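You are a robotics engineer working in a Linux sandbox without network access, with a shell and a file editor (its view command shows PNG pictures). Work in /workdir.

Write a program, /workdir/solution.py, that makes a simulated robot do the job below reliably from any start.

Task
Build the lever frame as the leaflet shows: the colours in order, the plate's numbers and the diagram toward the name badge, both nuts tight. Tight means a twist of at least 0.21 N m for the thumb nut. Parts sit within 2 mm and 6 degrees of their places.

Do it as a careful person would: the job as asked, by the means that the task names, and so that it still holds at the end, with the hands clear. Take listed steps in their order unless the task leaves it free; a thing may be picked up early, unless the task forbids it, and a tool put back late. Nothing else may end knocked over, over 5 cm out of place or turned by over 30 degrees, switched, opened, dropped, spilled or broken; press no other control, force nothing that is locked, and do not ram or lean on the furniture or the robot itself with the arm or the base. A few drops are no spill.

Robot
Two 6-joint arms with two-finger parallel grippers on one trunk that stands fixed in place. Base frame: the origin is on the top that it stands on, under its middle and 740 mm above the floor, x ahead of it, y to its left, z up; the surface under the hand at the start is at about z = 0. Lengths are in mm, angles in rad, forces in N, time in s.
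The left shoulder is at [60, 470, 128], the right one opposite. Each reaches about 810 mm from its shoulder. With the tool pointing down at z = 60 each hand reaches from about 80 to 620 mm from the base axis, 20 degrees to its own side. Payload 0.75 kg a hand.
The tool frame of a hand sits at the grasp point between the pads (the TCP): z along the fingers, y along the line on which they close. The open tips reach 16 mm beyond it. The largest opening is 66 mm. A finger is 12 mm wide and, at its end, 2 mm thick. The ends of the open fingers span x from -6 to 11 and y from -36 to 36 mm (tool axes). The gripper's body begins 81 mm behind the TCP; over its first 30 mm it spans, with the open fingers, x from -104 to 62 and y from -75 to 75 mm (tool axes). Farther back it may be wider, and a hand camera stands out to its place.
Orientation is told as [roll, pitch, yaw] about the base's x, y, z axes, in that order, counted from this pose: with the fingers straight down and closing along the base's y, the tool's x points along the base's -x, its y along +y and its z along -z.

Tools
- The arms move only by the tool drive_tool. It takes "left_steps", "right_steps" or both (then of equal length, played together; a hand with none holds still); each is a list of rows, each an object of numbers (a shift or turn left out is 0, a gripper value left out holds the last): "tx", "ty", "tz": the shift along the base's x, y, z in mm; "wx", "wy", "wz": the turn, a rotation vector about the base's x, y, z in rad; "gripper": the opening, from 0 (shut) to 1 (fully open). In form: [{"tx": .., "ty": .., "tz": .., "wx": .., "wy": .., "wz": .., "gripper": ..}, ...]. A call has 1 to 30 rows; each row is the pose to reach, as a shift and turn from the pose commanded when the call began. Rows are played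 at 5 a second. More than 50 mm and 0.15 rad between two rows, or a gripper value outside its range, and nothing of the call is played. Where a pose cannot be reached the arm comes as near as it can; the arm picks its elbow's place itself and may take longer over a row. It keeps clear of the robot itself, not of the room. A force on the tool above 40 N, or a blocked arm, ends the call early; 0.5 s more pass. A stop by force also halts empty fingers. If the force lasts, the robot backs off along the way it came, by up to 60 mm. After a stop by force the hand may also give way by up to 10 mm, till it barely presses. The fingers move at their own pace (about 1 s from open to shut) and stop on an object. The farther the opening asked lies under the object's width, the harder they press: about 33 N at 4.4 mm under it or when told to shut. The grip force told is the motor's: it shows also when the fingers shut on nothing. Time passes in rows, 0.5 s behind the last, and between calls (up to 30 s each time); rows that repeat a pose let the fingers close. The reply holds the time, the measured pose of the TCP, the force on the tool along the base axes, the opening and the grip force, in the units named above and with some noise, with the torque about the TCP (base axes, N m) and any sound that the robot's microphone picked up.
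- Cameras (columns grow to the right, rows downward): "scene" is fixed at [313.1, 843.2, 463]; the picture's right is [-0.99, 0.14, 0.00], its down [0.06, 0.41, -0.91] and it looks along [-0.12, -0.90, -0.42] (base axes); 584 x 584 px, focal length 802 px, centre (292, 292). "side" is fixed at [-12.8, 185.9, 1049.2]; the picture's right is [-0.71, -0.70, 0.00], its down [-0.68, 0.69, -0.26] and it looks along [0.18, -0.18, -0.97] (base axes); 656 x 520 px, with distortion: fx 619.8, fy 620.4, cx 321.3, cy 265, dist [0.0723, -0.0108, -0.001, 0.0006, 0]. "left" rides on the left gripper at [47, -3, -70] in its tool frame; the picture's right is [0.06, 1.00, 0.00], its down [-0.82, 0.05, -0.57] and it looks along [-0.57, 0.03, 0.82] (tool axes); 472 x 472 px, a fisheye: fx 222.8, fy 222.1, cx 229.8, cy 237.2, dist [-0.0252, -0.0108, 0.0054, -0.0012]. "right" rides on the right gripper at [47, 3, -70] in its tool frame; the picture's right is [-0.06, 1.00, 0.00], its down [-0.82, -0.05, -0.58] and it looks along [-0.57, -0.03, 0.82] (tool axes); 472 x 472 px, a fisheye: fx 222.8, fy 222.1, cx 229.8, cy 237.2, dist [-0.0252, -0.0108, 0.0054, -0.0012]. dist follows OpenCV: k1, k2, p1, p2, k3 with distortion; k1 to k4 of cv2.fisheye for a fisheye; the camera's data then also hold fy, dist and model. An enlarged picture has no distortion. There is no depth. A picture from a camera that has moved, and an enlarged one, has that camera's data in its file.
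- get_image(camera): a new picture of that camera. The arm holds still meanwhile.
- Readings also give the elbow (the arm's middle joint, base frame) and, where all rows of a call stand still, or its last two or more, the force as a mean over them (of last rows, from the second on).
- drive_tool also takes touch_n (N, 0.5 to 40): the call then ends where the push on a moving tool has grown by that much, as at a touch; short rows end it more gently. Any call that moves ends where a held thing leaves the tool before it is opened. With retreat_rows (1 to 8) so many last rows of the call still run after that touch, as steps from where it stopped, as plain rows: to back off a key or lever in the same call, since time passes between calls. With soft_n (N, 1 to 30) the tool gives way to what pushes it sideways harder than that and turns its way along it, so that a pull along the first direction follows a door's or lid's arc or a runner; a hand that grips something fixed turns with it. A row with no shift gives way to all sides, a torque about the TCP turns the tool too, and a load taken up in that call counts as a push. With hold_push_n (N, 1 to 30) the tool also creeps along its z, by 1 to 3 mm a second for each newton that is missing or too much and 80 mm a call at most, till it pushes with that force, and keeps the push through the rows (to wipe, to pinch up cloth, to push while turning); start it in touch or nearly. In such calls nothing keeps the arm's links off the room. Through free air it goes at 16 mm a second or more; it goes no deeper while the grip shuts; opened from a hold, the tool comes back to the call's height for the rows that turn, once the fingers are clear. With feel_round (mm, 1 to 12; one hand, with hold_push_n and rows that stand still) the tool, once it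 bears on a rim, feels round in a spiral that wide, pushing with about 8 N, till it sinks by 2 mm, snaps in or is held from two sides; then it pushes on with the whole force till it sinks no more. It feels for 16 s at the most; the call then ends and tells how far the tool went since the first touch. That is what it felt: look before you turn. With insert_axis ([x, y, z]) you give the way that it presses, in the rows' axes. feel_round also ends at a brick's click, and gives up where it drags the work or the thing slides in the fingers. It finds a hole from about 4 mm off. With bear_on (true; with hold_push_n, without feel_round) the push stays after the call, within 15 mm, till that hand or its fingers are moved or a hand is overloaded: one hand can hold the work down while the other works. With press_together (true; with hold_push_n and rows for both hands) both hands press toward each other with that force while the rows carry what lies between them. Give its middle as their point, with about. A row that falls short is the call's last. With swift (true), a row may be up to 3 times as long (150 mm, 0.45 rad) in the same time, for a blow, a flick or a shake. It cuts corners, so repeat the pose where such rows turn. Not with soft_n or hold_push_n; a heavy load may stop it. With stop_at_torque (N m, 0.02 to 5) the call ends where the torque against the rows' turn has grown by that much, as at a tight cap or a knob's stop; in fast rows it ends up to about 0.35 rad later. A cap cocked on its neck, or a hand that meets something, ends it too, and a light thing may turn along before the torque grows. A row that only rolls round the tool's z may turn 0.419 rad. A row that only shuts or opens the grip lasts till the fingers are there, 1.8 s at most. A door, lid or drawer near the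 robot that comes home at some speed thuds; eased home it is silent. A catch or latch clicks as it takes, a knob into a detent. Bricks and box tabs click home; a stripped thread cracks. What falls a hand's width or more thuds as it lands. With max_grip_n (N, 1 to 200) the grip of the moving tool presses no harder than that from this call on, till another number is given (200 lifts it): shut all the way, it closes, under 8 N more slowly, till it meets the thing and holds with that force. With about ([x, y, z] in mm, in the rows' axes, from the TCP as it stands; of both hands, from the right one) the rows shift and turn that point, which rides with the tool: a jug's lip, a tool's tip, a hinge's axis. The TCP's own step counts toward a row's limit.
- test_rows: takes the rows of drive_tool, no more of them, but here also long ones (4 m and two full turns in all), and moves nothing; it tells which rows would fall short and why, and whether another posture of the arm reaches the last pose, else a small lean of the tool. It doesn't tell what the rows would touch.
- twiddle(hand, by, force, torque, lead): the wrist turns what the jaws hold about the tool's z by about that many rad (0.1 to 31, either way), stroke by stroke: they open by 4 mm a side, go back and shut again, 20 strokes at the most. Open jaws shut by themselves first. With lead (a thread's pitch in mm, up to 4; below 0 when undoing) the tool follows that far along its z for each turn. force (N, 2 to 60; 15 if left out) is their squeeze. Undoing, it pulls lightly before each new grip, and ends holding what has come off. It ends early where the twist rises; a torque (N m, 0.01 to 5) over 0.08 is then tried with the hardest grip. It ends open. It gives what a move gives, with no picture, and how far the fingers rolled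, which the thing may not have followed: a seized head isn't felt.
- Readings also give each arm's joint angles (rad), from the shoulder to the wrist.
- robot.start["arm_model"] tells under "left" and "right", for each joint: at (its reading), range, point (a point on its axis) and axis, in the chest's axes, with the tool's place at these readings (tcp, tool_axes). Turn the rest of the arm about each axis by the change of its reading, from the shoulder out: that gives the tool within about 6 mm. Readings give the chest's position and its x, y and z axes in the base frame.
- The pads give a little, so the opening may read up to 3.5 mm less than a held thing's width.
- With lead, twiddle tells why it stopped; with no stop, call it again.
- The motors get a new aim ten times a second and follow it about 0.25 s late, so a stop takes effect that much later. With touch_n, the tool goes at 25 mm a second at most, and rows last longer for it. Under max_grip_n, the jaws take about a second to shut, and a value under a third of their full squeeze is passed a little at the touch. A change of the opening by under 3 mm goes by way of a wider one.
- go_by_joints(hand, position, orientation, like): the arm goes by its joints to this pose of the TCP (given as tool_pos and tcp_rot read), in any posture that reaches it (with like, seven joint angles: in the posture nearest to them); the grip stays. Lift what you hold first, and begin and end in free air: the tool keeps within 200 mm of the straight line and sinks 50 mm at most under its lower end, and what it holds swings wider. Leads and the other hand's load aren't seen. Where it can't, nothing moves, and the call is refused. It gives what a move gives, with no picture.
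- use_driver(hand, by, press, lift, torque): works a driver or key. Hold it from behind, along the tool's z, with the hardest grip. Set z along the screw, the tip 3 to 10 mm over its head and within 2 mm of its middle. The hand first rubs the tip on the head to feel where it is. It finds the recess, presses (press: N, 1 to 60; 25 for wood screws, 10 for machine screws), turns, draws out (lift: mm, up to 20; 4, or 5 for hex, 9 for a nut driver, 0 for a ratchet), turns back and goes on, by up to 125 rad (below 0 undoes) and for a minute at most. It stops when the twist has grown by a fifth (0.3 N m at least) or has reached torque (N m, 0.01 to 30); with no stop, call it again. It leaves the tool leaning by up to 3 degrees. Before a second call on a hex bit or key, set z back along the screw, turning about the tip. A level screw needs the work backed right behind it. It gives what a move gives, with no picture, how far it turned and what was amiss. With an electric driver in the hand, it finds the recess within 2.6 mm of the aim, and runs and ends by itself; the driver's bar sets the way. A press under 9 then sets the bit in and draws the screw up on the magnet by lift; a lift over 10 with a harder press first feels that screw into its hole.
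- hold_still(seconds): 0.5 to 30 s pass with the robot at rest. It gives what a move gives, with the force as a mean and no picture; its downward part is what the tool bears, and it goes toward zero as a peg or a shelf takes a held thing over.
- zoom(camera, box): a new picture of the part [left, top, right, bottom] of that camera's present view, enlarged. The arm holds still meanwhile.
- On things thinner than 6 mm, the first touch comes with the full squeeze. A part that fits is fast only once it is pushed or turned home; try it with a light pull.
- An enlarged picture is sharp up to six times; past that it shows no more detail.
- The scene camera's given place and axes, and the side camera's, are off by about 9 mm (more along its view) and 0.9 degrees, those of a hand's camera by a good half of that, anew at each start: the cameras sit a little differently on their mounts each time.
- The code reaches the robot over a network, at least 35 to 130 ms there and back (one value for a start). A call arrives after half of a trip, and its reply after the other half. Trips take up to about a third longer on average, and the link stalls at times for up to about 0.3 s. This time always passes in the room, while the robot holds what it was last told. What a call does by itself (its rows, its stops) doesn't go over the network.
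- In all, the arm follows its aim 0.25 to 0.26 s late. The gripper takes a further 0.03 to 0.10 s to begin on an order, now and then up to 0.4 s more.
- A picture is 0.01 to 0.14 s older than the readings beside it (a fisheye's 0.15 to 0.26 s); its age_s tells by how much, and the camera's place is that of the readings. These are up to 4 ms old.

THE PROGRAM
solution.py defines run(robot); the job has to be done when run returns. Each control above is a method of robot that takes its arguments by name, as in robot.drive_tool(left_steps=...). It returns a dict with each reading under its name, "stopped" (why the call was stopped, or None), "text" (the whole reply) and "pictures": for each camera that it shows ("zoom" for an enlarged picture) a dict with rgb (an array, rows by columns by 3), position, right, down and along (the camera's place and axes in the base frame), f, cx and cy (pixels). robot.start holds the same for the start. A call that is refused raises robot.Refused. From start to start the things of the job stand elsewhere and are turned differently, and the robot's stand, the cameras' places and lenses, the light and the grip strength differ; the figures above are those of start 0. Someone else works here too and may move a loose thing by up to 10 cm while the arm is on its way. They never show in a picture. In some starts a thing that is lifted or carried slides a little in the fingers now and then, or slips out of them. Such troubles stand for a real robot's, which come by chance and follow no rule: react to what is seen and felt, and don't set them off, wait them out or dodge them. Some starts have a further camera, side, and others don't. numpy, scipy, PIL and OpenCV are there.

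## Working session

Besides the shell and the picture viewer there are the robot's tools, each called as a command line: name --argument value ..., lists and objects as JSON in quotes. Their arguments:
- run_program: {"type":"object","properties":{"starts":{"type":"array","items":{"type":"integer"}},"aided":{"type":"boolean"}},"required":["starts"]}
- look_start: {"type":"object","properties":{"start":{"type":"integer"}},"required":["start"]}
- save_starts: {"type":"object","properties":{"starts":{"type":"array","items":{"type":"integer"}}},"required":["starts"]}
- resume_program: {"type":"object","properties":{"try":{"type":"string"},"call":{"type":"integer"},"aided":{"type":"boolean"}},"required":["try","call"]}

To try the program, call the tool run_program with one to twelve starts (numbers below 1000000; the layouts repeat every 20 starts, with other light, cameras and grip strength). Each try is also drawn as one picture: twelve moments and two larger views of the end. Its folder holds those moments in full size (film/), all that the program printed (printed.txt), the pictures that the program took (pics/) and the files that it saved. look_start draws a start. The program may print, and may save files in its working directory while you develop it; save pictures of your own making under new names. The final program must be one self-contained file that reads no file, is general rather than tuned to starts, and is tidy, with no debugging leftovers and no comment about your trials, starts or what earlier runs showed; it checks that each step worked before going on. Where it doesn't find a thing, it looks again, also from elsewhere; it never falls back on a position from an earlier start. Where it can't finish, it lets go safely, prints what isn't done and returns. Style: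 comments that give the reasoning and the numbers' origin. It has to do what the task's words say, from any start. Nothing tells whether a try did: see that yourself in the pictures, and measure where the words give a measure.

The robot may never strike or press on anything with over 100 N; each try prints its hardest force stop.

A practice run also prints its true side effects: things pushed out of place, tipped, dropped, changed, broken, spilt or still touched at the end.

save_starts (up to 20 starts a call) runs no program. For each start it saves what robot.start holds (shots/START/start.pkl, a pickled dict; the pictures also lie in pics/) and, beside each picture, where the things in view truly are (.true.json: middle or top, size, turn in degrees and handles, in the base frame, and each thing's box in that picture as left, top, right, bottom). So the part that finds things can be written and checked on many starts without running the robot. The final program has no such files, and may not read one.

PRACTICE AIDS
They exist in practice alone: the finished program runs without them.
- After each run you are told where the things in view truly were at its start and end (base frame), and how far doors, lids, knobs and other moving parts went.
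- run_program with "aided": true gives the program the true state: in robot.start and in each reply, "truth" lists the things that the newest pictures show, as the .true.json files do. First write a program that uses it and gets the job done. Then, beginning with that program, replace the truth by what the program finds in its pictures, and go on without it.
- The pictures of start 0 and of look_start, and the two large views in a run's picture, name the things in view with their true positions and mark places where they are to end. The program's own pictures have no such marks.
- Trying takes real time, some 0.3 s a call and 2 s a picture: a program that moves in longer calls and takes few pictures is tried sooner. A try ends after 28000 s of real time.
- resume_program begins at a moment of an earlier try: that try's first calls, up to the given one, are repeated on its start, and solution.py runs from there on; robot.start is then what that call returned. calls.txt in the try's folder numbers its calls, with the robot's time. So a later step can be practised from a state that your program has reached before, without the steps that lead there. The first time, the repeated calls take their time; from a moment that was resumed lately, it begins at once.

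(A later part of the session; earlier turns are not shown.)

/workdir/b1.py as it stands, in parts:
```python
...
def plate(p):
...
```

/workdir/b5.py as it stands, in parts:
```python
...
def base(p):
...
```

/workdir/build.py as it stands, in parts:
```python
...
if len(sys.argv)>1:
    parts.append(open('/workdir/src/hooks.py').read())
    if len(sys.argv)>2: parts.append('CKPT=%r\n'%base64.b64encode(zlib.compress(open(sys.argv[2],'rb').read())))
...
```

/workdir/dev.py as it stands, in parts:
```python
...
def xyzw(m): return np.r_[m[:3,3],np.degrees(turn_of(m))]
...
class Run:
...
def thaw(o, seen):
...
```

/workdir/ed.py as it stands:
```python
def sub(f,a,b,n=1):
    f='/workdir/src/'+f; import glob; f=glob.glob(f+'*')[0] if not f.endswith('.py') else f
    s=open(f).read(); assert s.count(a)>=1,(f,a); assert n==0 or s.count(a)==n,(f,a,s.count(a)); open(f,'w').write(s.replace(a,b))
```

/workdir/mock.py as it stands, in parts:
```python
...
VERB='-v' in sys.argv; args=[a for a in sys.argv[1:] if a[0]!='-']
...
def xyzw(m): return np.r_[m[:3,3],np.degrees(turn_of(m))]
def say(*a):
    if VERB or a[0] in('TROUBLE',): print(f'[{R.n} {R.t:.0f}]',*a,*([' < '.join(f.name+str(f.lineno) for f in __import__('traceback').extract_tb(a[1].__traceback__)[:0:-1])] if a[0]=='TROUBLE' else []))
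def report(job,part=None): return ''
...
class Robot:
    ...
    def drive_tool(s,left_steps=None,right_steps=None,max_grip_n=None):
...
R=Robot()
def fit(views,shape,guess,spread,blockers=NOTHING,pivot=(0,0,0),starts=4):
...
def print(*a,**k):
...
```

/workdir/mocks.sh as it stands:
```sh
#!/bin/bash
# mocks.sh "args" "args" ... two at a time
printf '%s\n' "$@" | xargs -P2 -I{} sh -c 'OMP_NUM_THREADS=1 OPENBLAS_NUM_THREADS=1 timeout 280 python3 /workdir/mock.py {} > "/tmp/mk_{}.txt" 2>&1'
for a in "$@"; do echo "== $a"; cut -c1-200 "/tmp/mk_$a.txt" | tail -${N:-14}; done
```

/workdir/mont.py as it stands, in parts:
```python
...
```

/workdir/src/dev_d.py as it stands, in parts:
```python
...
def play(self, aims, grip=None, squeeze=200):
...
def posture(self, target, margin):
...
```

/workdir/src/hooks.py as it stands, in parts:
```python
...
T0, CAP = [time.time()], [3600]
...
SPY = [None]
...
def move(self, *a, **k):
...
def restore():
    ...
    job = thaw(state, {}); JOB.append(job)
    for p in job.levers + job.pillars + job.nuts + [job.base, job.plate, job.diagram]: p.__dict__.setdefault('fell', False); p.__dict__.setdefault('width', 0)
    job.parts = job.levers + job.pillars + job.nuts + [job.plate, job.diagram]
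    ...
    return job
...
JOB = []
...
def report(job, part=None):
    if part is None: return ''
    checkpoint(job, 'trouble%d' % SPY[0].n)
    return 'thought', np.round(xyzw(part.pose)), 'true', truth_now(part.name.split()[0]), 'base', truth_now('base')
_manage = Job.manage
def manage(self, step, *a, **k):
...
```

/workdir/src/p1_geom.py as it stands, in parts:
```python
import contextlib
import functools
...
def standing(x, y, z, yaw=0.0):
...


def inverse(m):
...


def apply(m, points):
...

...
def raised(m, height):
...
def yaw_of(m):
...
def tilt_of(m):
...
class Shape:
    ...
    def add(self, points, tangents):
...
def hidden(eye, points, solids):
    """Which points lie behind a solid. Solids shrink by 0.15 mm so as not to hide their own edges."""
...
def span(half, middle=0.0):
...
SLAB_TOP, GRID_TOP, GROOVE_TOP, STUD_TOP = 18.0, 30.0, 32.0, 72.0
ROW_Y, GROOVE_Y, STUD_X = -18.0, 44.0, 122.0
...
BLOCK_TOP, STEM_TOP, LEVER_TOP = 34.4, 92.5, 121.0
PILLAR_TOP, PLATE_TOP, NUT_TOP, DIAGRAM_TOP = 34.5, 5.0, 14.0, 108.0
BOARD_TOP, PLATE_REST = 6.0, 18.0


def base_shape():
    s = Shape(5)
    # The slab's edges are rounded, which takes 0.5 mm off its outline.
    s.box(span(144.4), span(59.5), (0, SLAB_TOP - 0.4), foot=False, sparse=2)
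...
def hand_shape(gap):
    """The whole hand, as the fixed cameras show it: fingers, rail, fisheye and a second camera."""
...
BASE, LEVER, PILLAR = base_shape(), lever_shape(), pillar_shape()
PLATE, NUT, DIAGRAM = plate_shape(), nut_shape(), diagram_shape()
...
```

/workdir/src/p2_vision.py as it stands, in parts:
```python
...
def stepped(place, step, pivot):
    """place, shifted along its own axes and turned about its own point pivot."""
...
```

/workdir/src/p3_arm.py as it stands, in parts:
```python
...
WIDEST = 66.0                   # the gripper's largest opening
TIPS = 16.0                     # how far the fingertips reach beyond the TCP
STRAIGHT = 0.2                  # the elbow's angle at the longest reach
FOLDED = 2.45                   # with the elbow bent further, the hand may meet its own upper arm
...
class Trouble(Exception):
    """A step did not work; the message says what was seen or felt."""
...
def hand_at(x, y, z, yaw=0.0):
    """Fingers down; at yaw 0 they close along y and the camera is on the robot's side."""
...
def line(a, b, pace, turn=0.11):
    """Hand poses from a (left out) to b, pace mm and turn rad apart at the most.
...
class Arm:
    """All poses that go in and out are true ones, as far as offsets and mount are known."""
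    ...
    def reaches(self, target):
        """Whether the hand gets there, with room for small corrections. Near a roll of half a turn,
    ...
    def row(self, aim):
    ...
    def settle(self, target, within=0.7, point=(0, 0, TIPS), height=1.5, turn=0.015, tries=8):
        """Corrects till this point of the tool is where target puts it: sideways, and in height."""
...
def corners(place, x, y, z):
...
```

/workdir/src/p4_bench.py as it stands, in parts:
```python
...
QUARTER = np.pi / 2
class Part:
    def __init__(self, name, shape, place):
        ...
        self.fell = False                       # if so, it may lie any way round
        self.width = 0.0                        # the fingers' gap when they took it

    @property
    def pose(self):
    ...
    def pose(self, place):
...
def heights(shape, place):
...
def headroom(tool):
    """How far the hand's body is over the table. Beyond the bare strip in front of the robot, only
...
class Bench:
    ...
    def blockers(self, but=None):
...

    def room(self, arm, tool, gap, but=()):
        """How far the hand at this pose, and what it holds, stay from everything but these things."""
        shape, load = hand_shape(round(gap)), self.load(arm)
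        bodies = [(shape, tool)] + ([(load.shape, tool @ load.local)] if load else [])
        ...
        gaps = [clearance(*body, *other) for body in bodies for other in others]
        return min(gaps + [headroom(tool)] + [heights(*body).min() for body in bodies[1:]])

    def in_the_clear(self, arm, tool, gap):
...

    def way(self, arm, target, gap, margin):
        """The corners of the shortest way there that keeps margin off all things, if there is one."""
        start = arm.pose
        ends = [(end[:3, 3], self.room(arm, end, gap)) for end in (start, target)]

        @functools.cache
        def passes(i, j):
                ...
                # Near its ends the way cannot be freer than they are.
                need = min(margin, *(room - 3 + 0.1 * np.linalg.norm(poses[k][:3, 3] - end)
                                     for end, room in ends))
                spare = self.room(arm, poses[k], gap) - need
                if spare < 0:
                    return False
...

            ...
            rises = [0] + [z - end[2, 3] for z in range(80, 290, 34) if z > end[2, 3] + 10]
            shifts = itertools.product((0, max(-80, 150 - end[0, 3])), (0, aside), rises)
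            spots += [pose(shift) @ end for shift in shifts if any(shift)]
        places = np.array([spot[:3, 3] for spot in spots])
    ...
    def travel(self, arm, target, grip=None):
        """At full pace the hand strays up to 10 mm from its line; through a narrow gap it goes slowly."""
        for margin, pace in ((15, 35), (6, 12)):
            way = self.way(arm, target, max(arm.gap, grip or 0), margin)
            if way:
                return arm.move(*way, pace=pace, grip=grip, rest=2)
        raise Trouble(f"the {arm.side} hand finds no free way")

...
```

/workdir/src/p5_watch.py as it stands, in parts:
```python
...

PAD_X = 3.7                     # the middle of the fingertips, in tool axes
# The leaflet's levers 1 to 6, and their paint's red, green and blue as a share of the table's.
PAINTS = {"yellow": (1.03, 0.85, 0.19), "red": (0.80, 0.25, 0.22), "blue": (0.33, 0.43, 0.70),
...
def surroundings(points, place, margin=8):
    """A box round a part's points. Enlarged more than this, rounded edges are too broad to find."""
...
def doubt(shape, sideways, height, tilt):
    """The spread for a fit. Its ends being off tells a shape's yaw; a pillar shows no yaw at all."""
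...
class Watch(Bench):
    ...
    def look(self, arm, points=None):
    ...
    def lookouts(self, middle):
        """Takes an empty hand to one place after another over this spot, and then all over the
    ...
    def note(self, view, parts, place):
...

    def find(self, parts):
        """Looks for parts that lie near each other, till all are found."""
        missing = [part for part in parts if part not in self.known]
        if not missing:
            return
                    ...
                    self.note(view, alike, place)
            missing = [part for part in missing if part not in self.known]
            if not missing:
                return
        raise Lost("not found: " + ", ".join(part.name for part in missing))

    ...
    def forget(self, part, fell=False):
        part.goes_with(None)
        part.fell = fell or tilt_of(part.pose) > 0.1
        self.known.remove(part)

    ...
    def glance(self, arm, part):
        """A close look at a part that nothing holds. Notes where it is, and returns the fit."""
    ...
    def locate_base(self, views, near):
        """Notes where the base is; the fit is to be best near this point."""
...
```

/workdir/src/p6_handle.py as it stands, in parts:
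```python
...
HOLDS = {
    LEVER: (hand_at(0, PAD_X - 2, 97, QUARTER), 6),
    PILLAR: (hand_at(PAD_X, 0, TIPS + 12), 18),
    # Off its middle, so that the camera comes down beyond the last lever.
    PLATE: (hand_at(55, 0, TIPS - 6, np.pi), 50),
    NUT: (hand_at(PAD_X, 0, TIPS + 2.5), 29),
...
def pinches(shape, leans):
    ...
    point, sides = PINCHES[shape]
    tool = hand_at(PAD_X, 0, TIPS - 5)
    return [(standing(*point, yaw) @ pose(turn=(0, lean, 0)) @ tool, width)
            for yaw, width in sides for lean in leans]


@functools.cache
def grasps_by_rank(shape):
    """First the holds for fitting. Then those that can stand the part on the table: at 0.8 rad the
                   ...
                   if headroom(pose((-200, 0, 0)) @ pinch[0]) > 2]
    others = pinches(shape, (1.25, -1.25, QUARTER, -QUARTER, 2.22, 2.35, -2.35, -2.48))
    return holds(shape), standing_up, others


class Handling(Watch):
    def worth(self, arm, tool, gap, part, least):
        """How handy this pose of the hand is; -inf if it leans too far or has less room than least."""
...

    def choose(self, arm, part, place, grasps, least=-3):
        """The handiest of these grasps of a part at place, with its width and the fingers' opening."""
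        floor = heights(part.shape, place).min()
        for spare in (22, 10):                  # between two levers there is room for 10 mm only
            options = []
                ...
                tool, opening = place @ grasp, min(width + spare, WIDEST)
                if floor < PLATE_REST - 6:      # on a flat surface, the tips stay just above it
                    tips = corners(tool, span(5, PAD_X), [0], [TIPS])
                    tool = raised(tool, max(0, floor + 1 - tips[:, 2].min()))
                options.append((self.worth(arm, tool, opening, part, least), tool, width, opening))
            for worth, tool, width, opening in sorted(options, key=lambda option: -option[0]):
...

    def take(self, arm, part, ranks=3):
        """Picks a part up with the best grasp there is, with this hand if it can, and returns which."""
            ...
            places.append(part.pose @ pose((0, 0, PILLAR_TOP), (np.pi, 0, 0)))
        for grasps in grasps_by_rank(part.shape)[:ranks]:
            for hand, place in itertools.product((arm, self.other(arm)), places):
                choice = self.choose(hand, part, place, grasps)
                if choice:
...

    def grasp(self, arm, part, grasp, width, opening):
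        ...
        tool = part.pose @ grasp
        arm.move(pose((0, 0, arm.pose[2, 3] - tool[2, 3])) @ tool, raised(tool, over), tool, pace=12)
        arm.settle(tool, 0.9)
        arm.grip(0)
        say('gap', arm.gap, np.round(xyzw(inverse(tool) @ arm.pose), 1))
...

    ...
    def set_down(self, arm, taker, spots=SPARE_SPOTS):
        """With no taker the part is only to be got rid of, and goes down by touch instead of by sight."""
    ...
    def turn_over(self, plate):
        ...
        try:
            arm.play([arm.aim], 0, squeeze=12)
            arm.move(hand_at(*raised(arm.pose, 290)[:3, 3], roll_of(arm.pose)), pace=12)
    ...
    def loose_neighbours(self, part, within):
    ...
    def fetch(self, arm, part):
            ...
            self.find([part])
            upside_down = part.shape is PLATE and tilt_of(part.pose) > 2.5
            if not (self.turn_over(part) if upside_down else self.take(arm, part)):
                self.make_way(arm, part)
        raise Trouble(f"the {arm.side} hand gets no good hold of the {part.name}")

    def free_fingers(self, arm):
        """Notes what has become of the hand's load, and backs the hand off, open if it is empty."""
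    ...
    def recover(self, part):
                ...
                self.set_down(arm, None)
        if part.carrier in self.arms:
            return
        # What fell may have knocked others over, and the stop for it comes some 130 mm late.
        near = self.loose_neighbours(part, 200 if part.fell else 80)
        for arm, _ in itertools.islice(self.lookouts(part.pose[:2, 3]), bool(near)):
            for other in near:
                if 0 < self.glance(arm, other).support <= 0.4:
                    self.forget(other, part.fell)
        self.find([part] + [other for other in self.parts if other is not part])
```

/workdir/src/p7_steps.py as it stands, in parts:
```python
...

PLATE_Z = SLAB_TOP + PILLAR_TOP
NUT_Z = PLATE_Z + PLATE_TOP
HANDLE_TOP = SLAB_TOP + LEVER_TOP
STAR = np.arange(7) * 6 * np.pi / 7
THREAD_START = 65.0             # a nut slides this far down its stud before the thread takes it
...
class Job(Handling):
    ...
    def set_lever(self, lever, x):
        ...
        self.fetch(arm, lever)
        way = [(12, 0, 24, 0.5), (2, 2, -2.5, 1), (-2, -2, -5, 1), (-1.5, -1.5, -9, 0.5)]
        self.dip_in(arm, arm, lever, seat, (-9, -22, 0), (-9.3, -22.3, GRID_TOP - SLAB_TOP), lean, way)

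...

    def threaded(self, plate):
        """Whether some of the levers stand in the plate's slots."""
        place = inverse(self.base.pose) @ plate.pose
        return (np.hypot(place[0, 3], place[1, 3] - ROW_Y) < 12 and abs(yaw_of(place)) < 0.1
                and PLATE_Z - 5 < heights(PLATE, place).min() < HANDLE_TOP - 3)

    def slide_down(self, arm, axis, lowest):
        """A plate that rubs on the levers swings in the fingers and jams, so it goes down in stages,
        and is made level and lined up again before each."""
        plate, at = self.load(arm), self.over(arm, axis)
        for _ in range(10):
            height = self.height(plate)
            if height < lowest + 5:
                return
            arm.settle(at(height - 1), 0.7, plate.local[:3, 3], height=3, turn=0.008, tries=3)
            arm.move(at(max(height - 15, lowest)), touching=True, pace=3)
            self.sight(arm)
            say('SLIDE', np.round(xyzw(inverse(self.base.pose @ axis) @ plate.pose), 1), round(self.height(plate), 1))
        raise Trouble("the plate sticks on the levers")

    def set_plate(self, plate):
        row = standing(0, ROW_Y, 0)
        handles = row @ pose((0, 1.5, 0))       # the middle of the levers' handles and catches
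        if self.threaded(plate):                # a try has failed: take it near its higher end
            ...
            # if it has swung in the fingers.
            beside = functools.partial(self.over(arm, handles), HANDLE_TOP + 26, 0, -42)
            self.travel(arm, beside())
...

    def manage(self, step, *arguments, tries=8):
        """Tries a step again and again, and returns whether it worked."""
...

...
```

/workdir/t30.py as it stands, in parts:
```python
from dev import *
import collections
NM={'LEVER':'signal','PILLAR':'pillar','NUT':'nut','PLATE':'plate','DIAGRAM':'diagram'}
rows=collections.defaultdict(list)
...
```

```bash
cd /workdir && cat > e.py <<'E'
from ed import sub
# --- ways: margins thing by thing
sub('p4','''    def room(self, arm, tool, gap, but=()):
        """How far the hand at this pose, and what it holds, stay from everything but these things."""
''','''    def clearances(self, arm, tool, gap, but=()):
        """How far the hand at this pose, and what it holds, stay from each thing but these."""
''')
sub('p4','''        return min(gaps + [headroom(tool)] + [heights(*body).min() for body in bodies[1:]])
''','''        return np.array(gaps + [headroom(tool)] + [heights(*body).min() for body in bodies[1:]])

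    def room(self, arm, tool, gap, but=()):
        return self.clearances(arm, tool, gap, but).min()
''')
sub('p4','''        ends = [(end[:3, 3], self.room(arm, end, gap)) for end in (start, target)]
''','''        ends = [(end[:3, 3], self.clearances(arm, end, gap)) for end in (start, target)]
''')
sub('p4','''                need = min(margin, *(room - 3 + 0.1 * np.linalg.norm(poses[k][:3, 3] - end)
                                     for end, room in ends))
                spare = self.room(arm, poses[k], gap) - need
''','''                need = np.min([room - 3 + 0.1 * np.linalg.norm(poses[k][:3, 3] - end)
                               for end, room in ends], 0).clip(max=margin)
                spare = (self.clearances(arm, poses[k], gap) - need).min()
''')
sub('p4','''            shifts = itertools.product((0, max(-80, 150 - end[0, 3])), (0, aside), rises)
''','''            ahead = 45 if end[0, 3] < 175 else max(-80, 150 - end[0, 3])
            shifts = itertools.product((0, ahead), (0, aside), rises)
''')
sub('p4','''        """At full pace the hand strays up to 10 mm from its line; through a narrow gap it goes slowly."""
        for margin, pace in ((15, 35), (6, 12)):
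''','''        """At full pace the hand strays up to 10 mm from its line; in a narrow gap it goes slowly.

        If the plate swings in the fingers by 10 degrees, its far end drops by another 33 mm."""
        load, ways = self.load(arm), [(43, 35), (15, 35), (6, 12), (1, 8)]
        for margin, pace in ways if load and load.shape is PLATE else ways[1:]:
''')
sub('p4','''            if way:
                return arm.move''','''            if way:
                say('   way', margin, len(way))
                return arm.move''')
sub('p4','''        self.width = 0.0                        # the fingers' gap when they took it
''','''        self.width = 0.0                        # the fingers' gap when they took it
        self.fitted = False                     # its step is done
''')
# --- find
sub('p5','''    def find(self, parts):
        """Looks for parts that lie near each other, till all are found."""
        missing = [part for part in parts if part not in self.known]
''','''    def find(self, parts, others=()):
        """Looks till these parts are found, and five times for the others, which may lie hidden."""
        missing = [part for part in dict.fromkeys([*parts, *others]) if part not in self.known]
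''')
sub('p5','''            missing = [part for part in missing if part not in self.known]
            if not missing:
''','''            missing = [part for part in missing
                       if part not in self.known and (part in parts or k < 4)]
            if not missing:
''')
sub('p5','''        part.fell = fell or tilt_of(part.pose) > 0.1
''','''        part.fell, part.fitted = fell or tilt_of(part.pose) > 0.1, False
''')
open('src/p5_watch.py','a').write('''
    def threaded(self, plate):
        """Whether some of the levers stand in the plate's slots."""
        place = inverse(self.base.pose) @ plate.pose
        return (np.hypot(place[0, 3], place[1, 3] - ROW_Y) < 12 and abs(yaw_of(place)) < 0.1
                and PLATE_Z - 5 < heights(PLATE, place).min() < HANDLE_TOP - 3)

    def check_levers(self):
        """Till the plate holds them, a blow can tip fitted levers over in their sockets."""
        fitted = [lever for lever in self.levers if lever.fitted and not self.threaded(self.plate)]
        middle = apply(self.base.pose, (0, ROW_Y, 0))
        for arm, _ in itertools.islice(self.lookouts(middle[:2]), bool(fitted)):
            self.locate_base([self.look(arm)], middle)
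            for lever in fitted:
                close = self.look(arm, surroundings(LEVER.hull, lever.pose))
                seen = fit([close], LEVER, lever.pose, doubt(LEVER, 1.5, 1.5, 0.01), self.blockers(lever))
                say('STANDS', lever.name, round(seen.support, 2), round(seen.shown))
                if seen.shown > 30 and seen.support < 0.5:
                    self.forget(lever, fell=True)
        knocked = [lever.name for lever in fitted if not lever.fitted]
        if knocked:
            raise Trouble("knocked out of place: " + ", ".join(knocked))
''')
sub('p7','''    def threaded(self, plate):
        """Whether some of the levers stand in the plate's slots."""
        place = inverse(self.base.pose) @ plate.pose
        return (np.hypot(place[0, 3], place[1, 3] - ROW_Y) < 12 and abs(yaw_of(place)) < 0.1
                and PLATE_Z - 5 < heights(PLATE, place).min() < HANDLE_TOP - 3)

''','')
sub('p7','''PLATE_Z = SLAB_TOP + PILLAR_TOP
NUT_Z = PLATE_Z + PLATE_TOP
HANDLE_TOP = SLAB_TOP + LEVER_TOP
''','')
sub('p1','''BOARD_TOP, PLATE_REST = 6.0, 18.0
''','''BOARD_TOP, PLATE_REST = 6.0, 18.0
# Heights in the finished frame.
PLATE_Z = SLAB_TOP + PILLAR_TOP
NUT_Z = PLATE_Z + PLATE_TOP
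HANDLE_TOP = SLAB_TOP + LEVER_TOP
''')
# --- grasps
sub('p6','''    tool = hand_at(PAD_X, 0, TIPS - 5)
    return [(standing(*point, yaw) @ pose(turn=(0, lean, 0)) @ tool, width)
            for yaw, width in sides for lean in leans]
''','''    tool = hand_at(PAD_X, 0, TIPS - 5)
    # Fingers that come from the side of a lever's foot take it higher up, so as to miss its block.
    higher = 40 * (shape is LEVER) * np.maximum(np.abs(leans) - QUARTER, 0)
    return [(standing(*point, yaw) @ pose((0, 0, z), (0, lean, 0)) @ tool, width)
            for yaw, width in sides for lean, z in zip(leans, higher)]
''')
sub('p6','(1.25, -1.25, QUARTER, -QUARTER, 2.22, 2.35, -2.35, -2.48)','(1.25, -1.25, QUARTER, -QUARTER, 1.95, -1.95, 2.22, 2.35, -2.35, -2.48)')
sub('p6','''                if floor < PLATE_REST - 6:      # on a flat surface, the tips stay just above it
                    tips = corners(tool, span(5, PAD_X), [0], [TIPS])
                    tool = raised(tool, max(0, floor + 1 - tips[:, 2].min()))
''','''                if floor < PLATE_REST - 6:      # on a flat surface, the tips end on it
                    tips = corners(tool, span(5, PAD_X), span(width / 2), [TIPS])
                    tool = raised(tool, max(0, floor - tips[:, 2].min()))
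''')
sub('p6','''        for grasps in grasps_by_rank(part.shape)[:ranks]:
            for hand, place in itertools.product((arm, self.other(arm)), places):
''','''        for rank, grasps in enumerate(grasps_by_rank(part.shape)[:ranks]):
            # A hand that is only to hand the plate on takes it by its middle, where it balances.
            hands = [arm] if rank == 0 and part.shape is PLATE else [arm, self.other(arm)]
            for hand, place in itertools.product(hands, places):
''')
sub('p6','''        arm.move(pose((0, 0, arm.pose[2, 3] - tool[2, 3])) @ tool, raised(tool, over), tool, pace=12)
        arm.settle(tool, 0.9)
''','''        # The tips may meet what the part lies on, so they take aim above it and go down gently.
        arm.move(raised(tool, arm.pose[2, 3] - tool[2, 3]), raised(tool, 6), pace=12)
        arm.settle(raised(tool, 6), 0.9)
        arm.move(tool, touching=True, pace=2)
''')
sub('p6','arm.play([arm.aim], 0, squeeze=12)','arm.play([arm.aim], 0, squeeze=8)')
sub('p6','''            upside_down = part.shape is PLATE and tilt_of(part.pose) > 2.5
            if not (self.turn_over(part) if upside_down else self.take(arm, part)):
                self.make_way(arm, part)
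''','''            upside_down = part.shape is PLATE and tilt_of(part.pose) > 2.5
            if not (self.turn_over(part) if upside_down else self.take(arm, part)):
                self.make_way(arm, part)
            elif upside_down:
                self.check_levers()
''')
sub('p6','''        if part.carrier in self.arms:
            return
        # What fell may have knocked others over, and the stop for it comes some 130 mm late.
        near = self.loose_neighbours(part, 200 if part.fell else 80)
        for arm, _ in itertools.islice(self.lookouts(part.pose[:2, 3]), bool(near)):
            for other in near:
                if 0 < self.glance(arm, other).support <= 0.4:
                    self.forget(other, part.fell)
        self.find([part] + [other for other in self.parts if other is not part])
''','''        # What fell may have knocked others over, and the stop for it comes some 130 mm late.
        near = [] if part.carrier else self.loose_neighbours(part, 200 if part.fell else 80)
        for arm, _ in itertools.islice(self.lookouts(part.pose[:2, 3]), bool(near)):
            for other in near:
                if 0 < self.glance(arm, other).support <= 0.4:
                    self.forget(other, part.fell)
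        self.find([part], self.parts)
        self.check_levers()
''')
# --- the loop
s=open('src/p7_steps.py').read(); i=s.index('    def manage(self')
open('src/p7_steps.py','w').write(s[:i]+'''    def attempt(self, action, *arguments):
        """Returns the trouble that an action has run into, if any."""
        try:
            action(*arguments)
        except (Trouble, self.robot.Refused, ValueError) as trouble:
            print("Setback:", trouble)
            say('TROUBLE', trouble, report(self, *arguments[:1]))
            return trouble
        return None

    def manage(self, tries, action, *arguments):
        return any(self.attempt(action, *arguments) is None for _ in range(tries))

    def build(self, steps):
        """Works at the first step that is not done; after a mishap that may be an earlier one."""
        setbacks, troubled = collections.Counter(), None
        while (to_do := [step for step in steps if not step[2].fitted]) and setbacks[troubled] < 8:
            name, method, part, *place = to_do[0]
            if troubled:
                part, trouble = troubled, self.attempt(self.recover, troubled)
            else:
                trouble = self.attempt(method, part, *place)
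                part.fitted = trouble is None
                if part.fitted:
                    print("Fitted:", name)
            troubled = trouble and part
            if trouble:                         # a part is only called lost after many looks
                setbacks[part] += 3 if isinstance(trouble, Lost) else 1

    def withdraw(self):
        """Leaves both hands empty and clear of the work."""
        def empty(arm):
            self.free_fingers(arm)
            if self.load(arm):
                self.set_down(arm, None)

        for action, arm in itertools.product((empty, self.park), self.arms):
            self.manage(2, action, arm)


def run(robot):
    job = Job(robot)
    stocked = job.manage(3, job.take_stock)
    steps = job.steps()
    if stocked:
        job.build(steps)
    job.withdraw()
    undone = [name for name, _, part, *_ in steps if not part.fitted]
    print("Not done: " + ", ".join(undone) if undone else "The lever frame is built.")
''')
sub('p1','import contextlib','import collections\nimport contextlib')
sub('p7','''        way = [(12, 0, 24, 0.5), (2, 2, -2.5, 1), (-2, -2, -5, 1), (-1.5, -1.5, -9, 0.5)]
''','''        aside = 3 if any(other.fitted for other in self.levers[self.levers.index(lever):]) else 12
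        way = [(aside, 0, 24, 0.5), (2, 2, -2.5, 1), (-2, -2, -5, 1), (-1.5, -1.5, -9, 0.5)]
''')
# --- hooks
s=open('src/hooks.py').read(); i=s.index('_manage = Job.manage')
s=s[:i]+'''def logged(method):
    def step(self, part, *a):
        say('STEP', method.__name__, part.name)
        method(self, part, *a)
    step.__name__ = method.__name__
    return step
for _n in ('set_lever', 'set_pillar', 'set_plate', 'set_nut', 'set_diagram'): setattr(Job, _n, logged(getattr(Job, _n)))
'''
s=s.replace("    if part is None: return ''\n","    if not isinstance(part, Part): return ''\n").replace("p.__dict__.setdefault('width', 0)","p.__dict__.setdefault('width', 0); p.__dict__.setdefault('fitted', p.carrier is job.base)")
open('src/hooks.py','w').write(s)
E
python3 e.py && sed -n 150,200p mock.py
```

```text
    out=[]
    for w in W:
        if w.shape is shape and np.abs(w.pose[:2,3]-middle).max()<half and not w.holder and(possible is None or possible(w.pose)):
            ok=any(np.linalg.norm(difference(standing(*w.pose[:2,3],0,y)@standing(0,0,r[2,3])@from_axes(*r[:3,:3].T,(0,0,0)),w.pose)*[0,0,.015,1,1,1])<.35 for y in yaws for r in rests) or shape in ROUND_SHAPES and any(abs(tilt_of(r)-tilt_of(w.pose))<.2 and abs(r[2,3]-w.pose[2,3])<16 for r in rests)
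            if ok and Outline(view,shape,w.pose,blockers).weights.sum()>.15*len(shape.points): out.append(w.pose)
    return out[:most]
class Search:
    def __init__(s,view,shape,blockers,unlike=None): s.view,s.shape,s.blockers=view,shape,blockers
    def anywhere(s,rests,yaws,middle,half): return search(s.view,s.shape,rests,middle,half,yaws,s.blockers)
    def any_way(s,place): return 0,place
View.shades=np.zeros((1,1,3))
def looks_like(view,part,place,blockers):
    return part.shape is not LEVER or min(W,key=lambda w:np.linalg.norm((w.pose-place)[:3,3])).name.split()[0]==part.name.split()[0]
import builtins
def print(*a,**k):
    if VERB or not str(a[0]).startswith(('Fitted','Setback')): builtins.print(*a,**k)
if 'FROM' in __import__('os').environ:
    _steps=Job.steps
    def steps(s):
        st=_steps(s); k=int(__import__('os').environ['FROM'])
        for name,f,part,a in st[:k]:
            seat=standing(a,ROW_Y,18) if part.shape is LEVER else standing(a*122,ROW_Y,18)
            w=min(W,key=lambda w:np.linalg.norm((w.pose-part.pose)[:3,3])); w.pose=B.pose@seat; part.carrier,part.local=s.base,seat
        return st[k:]
    Job.steps=steps
t=time.time(); run(R)
print('start',START,'seed',SEED,'sim',round(R.t),'cpu',round(time.time()-t),dict(R.calls),'\n bumps',R.bumps)
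bad=[w.name for w in W if w is not B and (np.abs((inverse(B.pose)@w.pose)[:2,3])>[130,50]).any() or w.holder]
print(' ends',[k.forward(k.q)[0][:3,3] for k in R.k.values()],'OFF:',bad)
```

```bash
cd /workdir && python3 - <<'E'
s=open('mock.py').read()
s=s.replace("part.carrier,part.local=s.base,seat\n        return st[k:]","part.carrier,part.local,part.fitted=s.base,seat,True\n        if 'KNOCK' in __import__('os').environ: s.forget(s.levers[int(__import__('os').environ['KNOCK'])],fell=True)\n        return st")
s=s.replace("def say(*a):\n","WAYS=collections.Counter()\ndef say(*a):\n    if a[0]=='   way':\n        WAYS[a[1]]+=1\n        if a[1]<15 and not VERB: print('   narrow',a[1],R.n,' < '.join(f.name for f in __import__('traceback').extract_stack()[-3:-7:-1]))\n")
s=s.replace("dict(R.calls),","dict(WAYS),")
open('mock.py','w').write(s)
E
time ./mocks.sh "0 0" "1 0" "2 0" "3 0" "4 0" "5 0"
```

```text
== 0 0
The lever frame is built.
start 0 seed 0 sim 691 cpu 57 {15: 43} 
 bumps {}
 ends [array([289.5, 310.4, 223.8]), array([ 291.1, -310.7,  225.6])] OFF: []
== 1 0
The lever frame is built.
start 1 seed 0 sim 694 cpu 57 {15: 43} 
 bumps {}
 ends [array([290.3, 310.4, 224. ]), array([ 289.2, -310.5,  225.4])] OFF: []
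== 2 0
The lever frame is built.
start 2 seed 0 sim 687 cpu 52 {15: 43} 
 bumps {}
 ends [array([289.4, 310. , 223.9]), array([ 290.7, -310.6,  225.4])] OFF: []
== 3 0
The lever frame is built.
start 3 seed 0 sim 696 cpu 53 {15: 43} 
 bumps {}
 ends [array([290.3, 309.2, 224.2]), array([ 290. , -309. ,  225.7])] OFF: []
== 4 0
The lever frame is built.
start 4 seed 0 sim 688 cpu 61 {15: 43} 
 bumps {}
 ends [array([289.5, 309.7, 223.6]), array([ 290.9, -309.8,  225.6])] OFF: []
== 5 0
The lever frame is built.
start 5 seed 0 sim 701 cpu 56 {15: 43} 
 bumps {}
 ends [array([289.4, 309.7, 224.1]), array([ 290.6, -309.6,  225.7])] OFF: []
real	2m52.400s
user	5m31.524s
sys	0m3.507s
```

```bash
cd /workdir && cat > ta.py <<'E'
from dev import *
import glob
f=sorted(glob.glob('runs/030_start*/ck_pillar.pkl'))[0]; print(f)
j=thaw(pickle.load(open(f,'rb'))[1],{})
class R:
    def test_rows(s,**k): return dict(text='')
for x in j.arms: x.robot=R()
a=j.right; p=j.plate
tool=raised(p.pose@HOLDS[PLATE][0],32)
a.joints=a.posture(tool,0); a.read=tool; a.gap=49; p.local=inverse(HOLDS[PLATE][0]); p.carrier=a
j.left.read=hand_at(290,310,225)
t=j.over(a,standing(0,ROW_Y+1.5,0))(HANDLE_TOP+26,0,-42)
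names=[q.name for q in j.known if q is not p]+['leaflet','trunk','hand']; names=['h:'+n for n in names]+['p:'+n for n in names]+['head','table']
for e in (a.pose,t):
    c=j.clearances(a,e,49); print(xyzw(e),{n:round(x) for n,x in zip(names,c) if x<60})
for m in (43,35,30,25,15):
    w=j.way(a,t,49,m); print(m,w and [xyzw(q)[:3].round() for q in w])
for z in range(80,290,34): print(z,a.reaches(raised(t,z-t[2,3])),a.reaches(raised(tool,z-tool[2,3])))
E
python3 ta.py
```

```text
runs/030_start31/ck_pillar.pkl
[ 285.22 -339.5    60.    126.06 -128.49    0.  ] {'h:diagram': 27, 'h:nut': 36, 'h:leaflet': 53, 'h:trunk': 48, 'p:base': 48, 'p:nut': 30, 'table': 50}
[ 242.64  -11.29  175.47 -127.57  126.57   -0.13] {'h:white lever': 23, 'h:brown lever': 22, 'h:black lever': 42, 'h:blue lever': 49, 'p:red lever': 29, 'p:white lever': 29, 'p:brown lever': 29, 'p:black lever': 29, 'p:yellow lever': 29, 'p:blue lever': 29, 'p:hand': 50}
43 None
35 None
30 [array([ 163., -141.,  250.]), array([243., -11., 175.])]
25 [array([ 163., -141.,  216.]), array([243., -11., 175.])]
15 [array([ 163., -141.,  175.]), array([243., -11., 175.])]
80 True True
114 True True
148 True True
182 True True
216 True True
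250 True True
284 False True
```

```bash
cd /workdir && cat > e.py <<'E'
from ed import sub
sub('p4','''    def clearances(self, arm, tool, gap, but=()):
        """How far the hand at this pose, and what it holds, stay from each thing but these."""
        shape, load = hand_shape(round(gap)), self.load(arm)
        bodies = [(shape, tool)] + ([(load.shape, tool @ load.local)] if load else [])
''','''    def clearances(self, arm, tool, gap, but=(), swings=(0,)):
        """How far the hand at this pose, and what it holds, stay from each thing but these.

        swings: the angles by which the load is taken to swing about the line between the pads."""
        bodies, load = [(hand_shape(round(gap)), tool)], self.load(arm)
        for swing in swings if load else ():
            swung = stepped(tool, np.array([0, 0, 0, 0, swing, 0]), (PAD_X, 0, TIPS - 3))
            bodies.append((load.shape, swung @ load.local))
''')
sub('p4','def way(self, arm, target, gap, margin):','def way(self, arm, target, gap, margin, swings=(0,)):')
sub('p4','''        ends = [(end[:3, 3], self.clearances(arm, end, gap)) for end in (start, target)]
''','''        clearances = functools.partial(self.clearances, arm, gap=gap, swings=swings)
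        ends = [(end[:3, 3], clearances(end)) for end in (start, target)]
''')
sub('p4','(self.clearances(arm, poses[k], gap) - need)','(clearances(poses[k]) - need)')
sub('p4','''        If the plate swings in the fingers by 10 degrees, its far end drops by another 33 mm."""
        load, ways = self.load(arm), [(43, 35), (15, 35), (6, 12), (1, 8)]
        for margin, pace in ways if load and load.shape is PLATE else ways[1:]:
            way = self.way(arm, target, max(arm.gap, grip or 0), margin)
''','''        The long plate gets room to swing in the fingers as well, where that can be had."""
        load, choices = self.load(arm), [(35, 15), (12, 6), (8, 1)]
        if load and load.shape is PLATE:
            choices.insert(0, (35, 15, (-0.22, 0, 0.22)))
        for pace, *margins in choices:
            way = self.way(arm, target, max(arm.gap, grip or 0), *margins)
''')
sub('p4',"say('   way', margin, len(way))","say('   way', margins[0] + len(margins) - 1, len(way))")
sub('p5','''PAD_X = 3.7                     # the middle of the fingertips, in tool axes
''','')
sub('p3','''STRAIGHT = 0.2 ''','''PAD_X = 3.7                     # the middle of the fingertips, in tool axes
STRAIGHT = 0.2 ''')
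sub('p7','HANDLE_TOP + 26, 0, -42)','HANDLE_TOP + 26, 0, -52)')
E
python3 e.py; sed -i 's/HANDLE_TOP+26,0,-42/HANDLE_TOP+26,0,-52/; s/^for m in (43.*/for m in ((15,(-.22,0,.22)),(15,)):/; s/j.way(a,t,49,m)/j.way(a,t,49,*m)/; /^for z in/d' ta.py; python3 ta.py;  time FROM=8 N=6 ./mocks.sh "0 0" "1 0" "2 0" "3 0" "4 0" "5 0" "6 0" "7 0" "8 0" "9 0" | grep -v "bumps {}\|built\|OFF: \[\]"
```

```text
runs/030_start31/ck_pillar.pkl
[ 285.22 -339.5    60.    126.06 -128.49    0.  ] {'h:diagram': 27, 'h:nut': 36, 'h:leaflet': 53, 'h:trunk': 48, 'p:base': 48, 'p:nut': 30, 'table': 50}
[ 232.64  -11.37  175.43 -127.57  126.57   -0.13] {'h:white lever': 29, 'h:brown lever': 28, 'h:black lever': 45, 'h:blue lever': 49, 'p:red lever': 34, 'p:white lever': 34, 'p:brown lever': 34, 'p:black lever': 34, 'p:yellow lever': 34, 'p:blue lever': 34, 'p:trunk': 51, 'p:hand': 50}
(15, (-0.22, 0, 0.22)) [array([ 205., -340.,   80.]), array([233., -11., 175.])]
(15,) [array([ 153., -141.,  175.]), array([233., -11., 175.])]
== 0 0
start 0 seed 0 sim 437 cpu 19 {15: 20, 16: 1} 
== 1 0
start 1 seed 0 sim 440 cpu 16 {15: 20, 16: 1} 
== 2 0
start 2 seed 0 sim 434 cpu 17 {15: 20, 16: 1} 
== 3 0
start 3 seed 0 sim 440 cpu 22 {15: 20, 16: 1} 
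== 4 0
start 4 seed 0 sim 434 cpu 17 {15: 20, 16: 1} 
== 5 0
start 5 seed 0 sim 441 cpu 18 {15: 20, 16: 1} 
== 6 0
start 6 seed 0 sim 445 cpu 22 {15: 20, 16: 1} 
 bumps {('right', 'hand', 'white signal lever'): (211, np.float64(-2.9))}
== 7 0
start 7 seed 0 sim 442 cpu 17 {15: 20, 16: 1} 
== 8 0
start 8 seed 0 sim 448 cpu 23 {15: 20, 16: 1} 
== 9 0
start 9 seed 0 sim 445 cpu 22 {15: 20, 16: 1} 
real	1m40.435s
user	3m12.663s
sys	0m3.125s
```

```bash
cd /workdir && (FROM=8 OMP_NUM_THREADS=1 python3 mock.py 6 0 -v | awk '/^\[(20[0-9]|21[0-3]) /' | cut -c1-120 | head -12) & cd /workdir; FROM=8 KNOCK=2 OMP_NUM_THREADS=1 python3 mock.py 1 0 | cut -c1-200; wait; FROM=8 KNOCK=0 N=8 ./mocks.sh "3 0" "7 0"; FROM=8 KNOCK=4 N=8 ./mocks.sh "12 0" "18 0"
```

```text
The lever frame is built.
start 1 seed 0 sim 488 cpu 18 {15: 29, 16: 1} 
 bumps {}
 ends [array([290.4, 310.5, 224. ]), array([ 289.2, -310.5,  225.4])] OFF: []
[201 276]    way 15 1
[204 281] sight nut 0.9 [ 1.4  0.  -0.   0.   0.   0. ] 28.0
[205 281]    base 0.9 156 [0. 0. 0. 0. 0. 0.]
[206 283] over [ 0.2  0.2 74.9  0.  -0.1 90. ]
[208 286] sight nut 0.9 [-0.  0. -0. -0.  0. -0.] 28.0
[208 286] PAST 72.0 0 [ 5.2  2.7 64.4  0.  -0.  90. ] -7.6
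[211 288]    base 0.9 137 [0. 0. 0. 0. 0. 0.]
[211 288] CONFIRM nut 0.9 [ 0.  0.  0.  0.  0. -0.] -0.0
== 3 0
The lever frame is built.
start 3 seed 0 sim 487 cpu 20 {15: 29, 16: 1} 
 bumps {}
 ends [array([290.3, 309.2, 224.2]), array([ 290. , -309. ,  225.7])] OFF: []
== 7 0
The lever frame is built.
start 7 seed 0 sim 488 cpu 14 {15: 29, 16: 1} 
 bumps {}
 ends [array([290.3, 310.6, 223.9]), array([ 289.7, -311.1,  225.4])] OFF: []
== 12 0
The lever frame is built.
start 12 seed 0 sim 496 cpu 19 {15: 31, 16: 1} 
 bumps {}
 ends [array([290.6, 309.2, 223.5]), array([ 289.4, -309.2,  225.6])] OFF: []
== 18 0
The lever frame is built.
start 18 seed 0 sim 505 cpu 26 {15: 31, 16: 1} 
 bumps {}
 ends [array([290. , 310.5, 224.4]), array([ 289.6, -310.8,  225.7])] OFF: []
```

```bash
cd /workdir && python3 - <<'E'
from dev import *
rows=[];rows2=[]
for s in range(12,24):
    r=Run(f'033_start{s}')
    for a,m in zip(r.moves,r.moves[1:]):
        if m['k'].get('pace')==5 and not m['k'].get('touching') and 'grip' not in m['k']: rows.append(m['off'][:3])
        if m['k'].get('pace')==1.7 : rows2.append(m['off'][:3])
for rows in (rows,rows2):
    o=np.array(rows); h=np.hypot(o[:,0],o[:,1])
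    print(len(o),'xy',np.percentile(h,[50,80,95,99,100]),'z',np.percentile(o[:,2],[0,1,5,50,95,99,100]))
E
```

```text
161 xy [ 1.12  1.9   3.79 10.41 17.69] z [-11.76  -9.37  -3.07   0.19   4.83  13.73  15.35]
144 xy [0.92 1.48 4.18 5.02 5.18] z [-2.59 -2.34 -1.2   2.31  8.5  10.7  11.57]
```

```bash
cd /workdir && cat > e.py <<'E'
from ed import sub
sub('p6','''        # The tips may meet what the part lies on, so they take aim above it and go down gently.
        arm.move(raised(tool, arm.pose[2, 3] - tool[2, 3]), raised(tool, 6), pace=12)
        arm.settle(raised(tool, 6), 0.9)
        arm.move(tool, touching=True, pace=2)
''','''        # Tips that may meet what the part lies on take aim above it, and go down gently.
        gently = tilt_of(part.pose) > 0.02 or sinking(part.shape, part.pose, tool, width) > -2
        aim = raised(tool, 6 * gently)
        arm.move(raised(tool, arm.pose[2, 3] - tool[2, 3]), aim, pace=12)
        arm.settle(aim, 0.9)
        if gently:
            arm.move(tool, touching=True, pace=2)
            arm.settle(tool, 1.5, height=12, turn=0.1, tries=2)
''')
sub('p6','''        floor = heights(part.shape, place).min()
        for spare''','''        for spare''')
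sub('p6','''                if floor < PLATE_REST - 6:      # on a flat surface, the tips end on it
                    tips = corners(tool, span(5, PAD_X), span(width / 2), [TIPS])
                    tool = raised(tool, max(0, floor - tips[:, 2].min()))
''','''                tool = raised(tool, max(0, sinking(part.shape, place, tool, width)))
''')
sub('p6','''class Handling(Watch):
''','''def sinking(shape, place, tool, width):
    """How deep the fingertips would go into the table or board that a shape lies on, if it does."""
    floor = heights(shape, place).min()
    tips = corners(tool, span(5, PAD_X), span(width / 2), [TIPS])
    return floor - tips[:, 2].min() if floor < PLATE_REST - 6 else -np.inf


class Handling(Watch):
''')
E
python3 e.py; python3 - <<'E'
from dev import *
for sh in (NUT,PILLAR,LEVER,DIAGRAM): print(sinking(sh,standing(0,0,6),standing(0,0,6)@HOLDS[sh][0],HOLDS[sh][1]))
E
cat > src/dev_d.py <<'E'
# drop harness: opens the fingers at a random moment after a grip
SALT = 3
ODDS = {LEVER: 0.3, PILLAR: 0.2, NUT: 0.45, PLATE: 0.9, DIAGRAM: 0.7}
CAP[0] = 3000
RNG, DUE, DONE = [None], {}, set()
_grasp = Handling.grasp
def grasp(self, arm, part, *a):
    DUE.pop(arm.side, None)
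    _grasp(self, arm, part, *a)
    if id(part) not in DONE and RNG[0].random() < ODDS[part.shape]:
        DUE[arm.side] = (part, SPY[0].t + RNG[0].uniform(0.5, 7))
Handling.grasp = grasp
_play = Arm.play
def play(self, aims, grip=None, squeeze=200):
    part, due = DUE.get(self.side, (None, 0))
    if part is not None and part.carrier is self and grip is None:
        k = max(0, int((due - SPY[0].t) / 0.2) - 1)
        if k < len(aims):
            path = [self.aim]
            for aim in aims: path += line(path[-1], aim, 48, 0.14)
            path = path[1:]
            k = min(k, 24, len(path) - 1)
            path = path[:k + 5]
            rows = [self.row(aim) for aim in path]
            rows[k]['gripper'] = min((self.gap + 7) / WIDEST, 1)
            self.note(self.robot.drive_tool(**{self.side + '_steps': rows}))
            self.aim = path[-1]
            self.goal = self.joints
            DONE.add(id(part)); del DUE[self.side]
            say('DROP', part.name, np.round(xyzw(path[k] @ part.local)))
            JOB[-1].forget(part, fell=True)
            raise Trouble('fake slip')
    _play(self, aims, grip, squeeze)
Arm.play = play
def tighten(self, arm, nut, stud, z):
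    arm.move(raised(arm.pose, 25), pace=10)
Job.tighten = tighten
def experiment(robot):
    RNG[0] = np.random.default_rng(int(abs(robot.start['left_tool_pos'][0] * 1000 + robot.start['right_tool_pos'][1] * 77)) + SALT)
    job = Job(robot)
    job.manage(3, job.take_stock)
    steps, skip = job.steps(), False
    for k, step in enumerate(steps):
        part = step[2]
        if skip and part.shape in (PLATE, NUT): continue
        t = robot.t
        if k == 6 and not skip and RNG[0].random() < 0.35:
            lever = job.levers[RNG[0].integers(5)]; DONE.add(id(lever)); say('FAKE knock', lever.name); job.forget(lever, fell=True)
        job.build([s for s in steps[:k] if s[2].shape is LEVER and not skip] + [step])
        if not part.fitted or id(part) in DONE: print('recovered' if part.fitted else 'FAILED', step[0], 'dropped' if id(part) in DONE else '', round(robot.t - t), 's, call', robot.n)
        if not part.fitted:
            job.withdraw()
            skip = skip or part.shape in (LEVER, PILLAR, PLATE)
            if part.shape is LEVER and k > 2: break
    job.withdraw()
_print = print
def print(*a, **k):
    if a[0] not in ('Setback:', 'Fitted:'): _print(*a, **k)
E
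N=9 ./mocks.sh "1 1 0.01 0.002" "2 2 0.01 0.002"; FROM=8 N=9 ./mocks.sh "3 1 0.06 0 plate" "4 2 0.06 0 plate" "5 3 0.06 0 plate" "9 4 0.06 0 plate"
```

```text
-2.2
-11.7
-80.5
-85.78767682389747
== 1 1 0.01 0.002
[89 110] TROUBLE the left hand's load has turned or slipped  play185 < move212 < travel139 < dip_in27 < set_lever54
[236] ** dropped spacer pillar [104.4  43.7   8.9 -39.4  83.6  39.4]
[237 344] TROUBLE the left hand's load has turned or slipped  play185 < move212 < take104 < fetch264 < put_on_stud110 < set_pillar117
[552] ** dropped track diagram [ 349.9 -244.7    0.     0.     0.   -88.4]
[553 822] TROUBLE the right hand's load has turned or slipped  play185 < move212 < travel139 < dip_in27 < set_diagram62
The lever frame is built.
start 1 seed 1 sim 916 cpu 81 {15: 88, 16: 1} 
 bumps {('left', 'hand', 'leaflet'): (135, np.float64(-2.8))}
 ends [array([290.3, 310.3, 224. ]), array([ 289.2, -310.5,  225.4])] OFF: []
== 2 2 0.01 0.002
[87] ** dropped blue signal lever [138.  166.1  21.8  31.8 108.8 108.8]
[88 111] TROUBLE the left hand's load has turned or slipped  play185 < move212 < travel139 < dip_in27 < set_lever54
The lever frame is built.
start 2 seed 2 sim 789 cpu 71 {15: 60, 16: 1} 
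 bumps {}
 ends [array([289.4, 310. , 223.9]), array([ 290.7, -310.6,  225.4])] OFF: []
== 3 1 0.06 0 plate
[50] ** dropped slotted plate [ 149.   -74.7    5.   120.  -134.2   -0. ]
[51 60] TROUBLE the right hand's load has turned or slipped  play185 < move212 < travel139 < set_plate152
The lever frame is built.
start 3 seed 1 sim 563 cpu 34 {15: 41, 16: 3} 
 bumps {}
 ends [array([290.3, 309.2, 224.2]), array([ 290. , -309. ,  225.7])] OFF: []
== 4 2 0.06 0 plate
[50] ** dropped slotted plate [ 194.8 -185.5    0.     0.     0.   -83.2]
[51 60] TROUBLE the right hand's load has turned or slipped  play185 < move212 < travel139 < set_plate152
The lever frame is built.
start 4 seed 2 sim 507 cpu 23 {15: 38, 16: 2} 
 bumps {('right', 'slotted plate', 'thumb nut'): (98, np.float64(-4.1))}
 ends [array([289.4, 309.6, 223.6]), array([ 290.9, -309.8,  225.6])] OFF: []
== 5 3 0.06 0 plate
The lever frame is built.
start 5 seed 3 sim 434 cpu 21 {15: 20, 16: 1} 
 bumps {}
 ends [array([289.4, 309.7, 224.1]), array([ 290.6, -309.6,  225.7])] OFF: []
== 9 4 0.06 0 plate
The lever frame is built.
start 9 seed 4 sim 438 cpu 21 {15: 20, 16: 1} 
 bumps {}
 ends [array([290.5, 309.3, 224.2]), array([ 289.9, -309.2,  225.5])] OFF: []
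```

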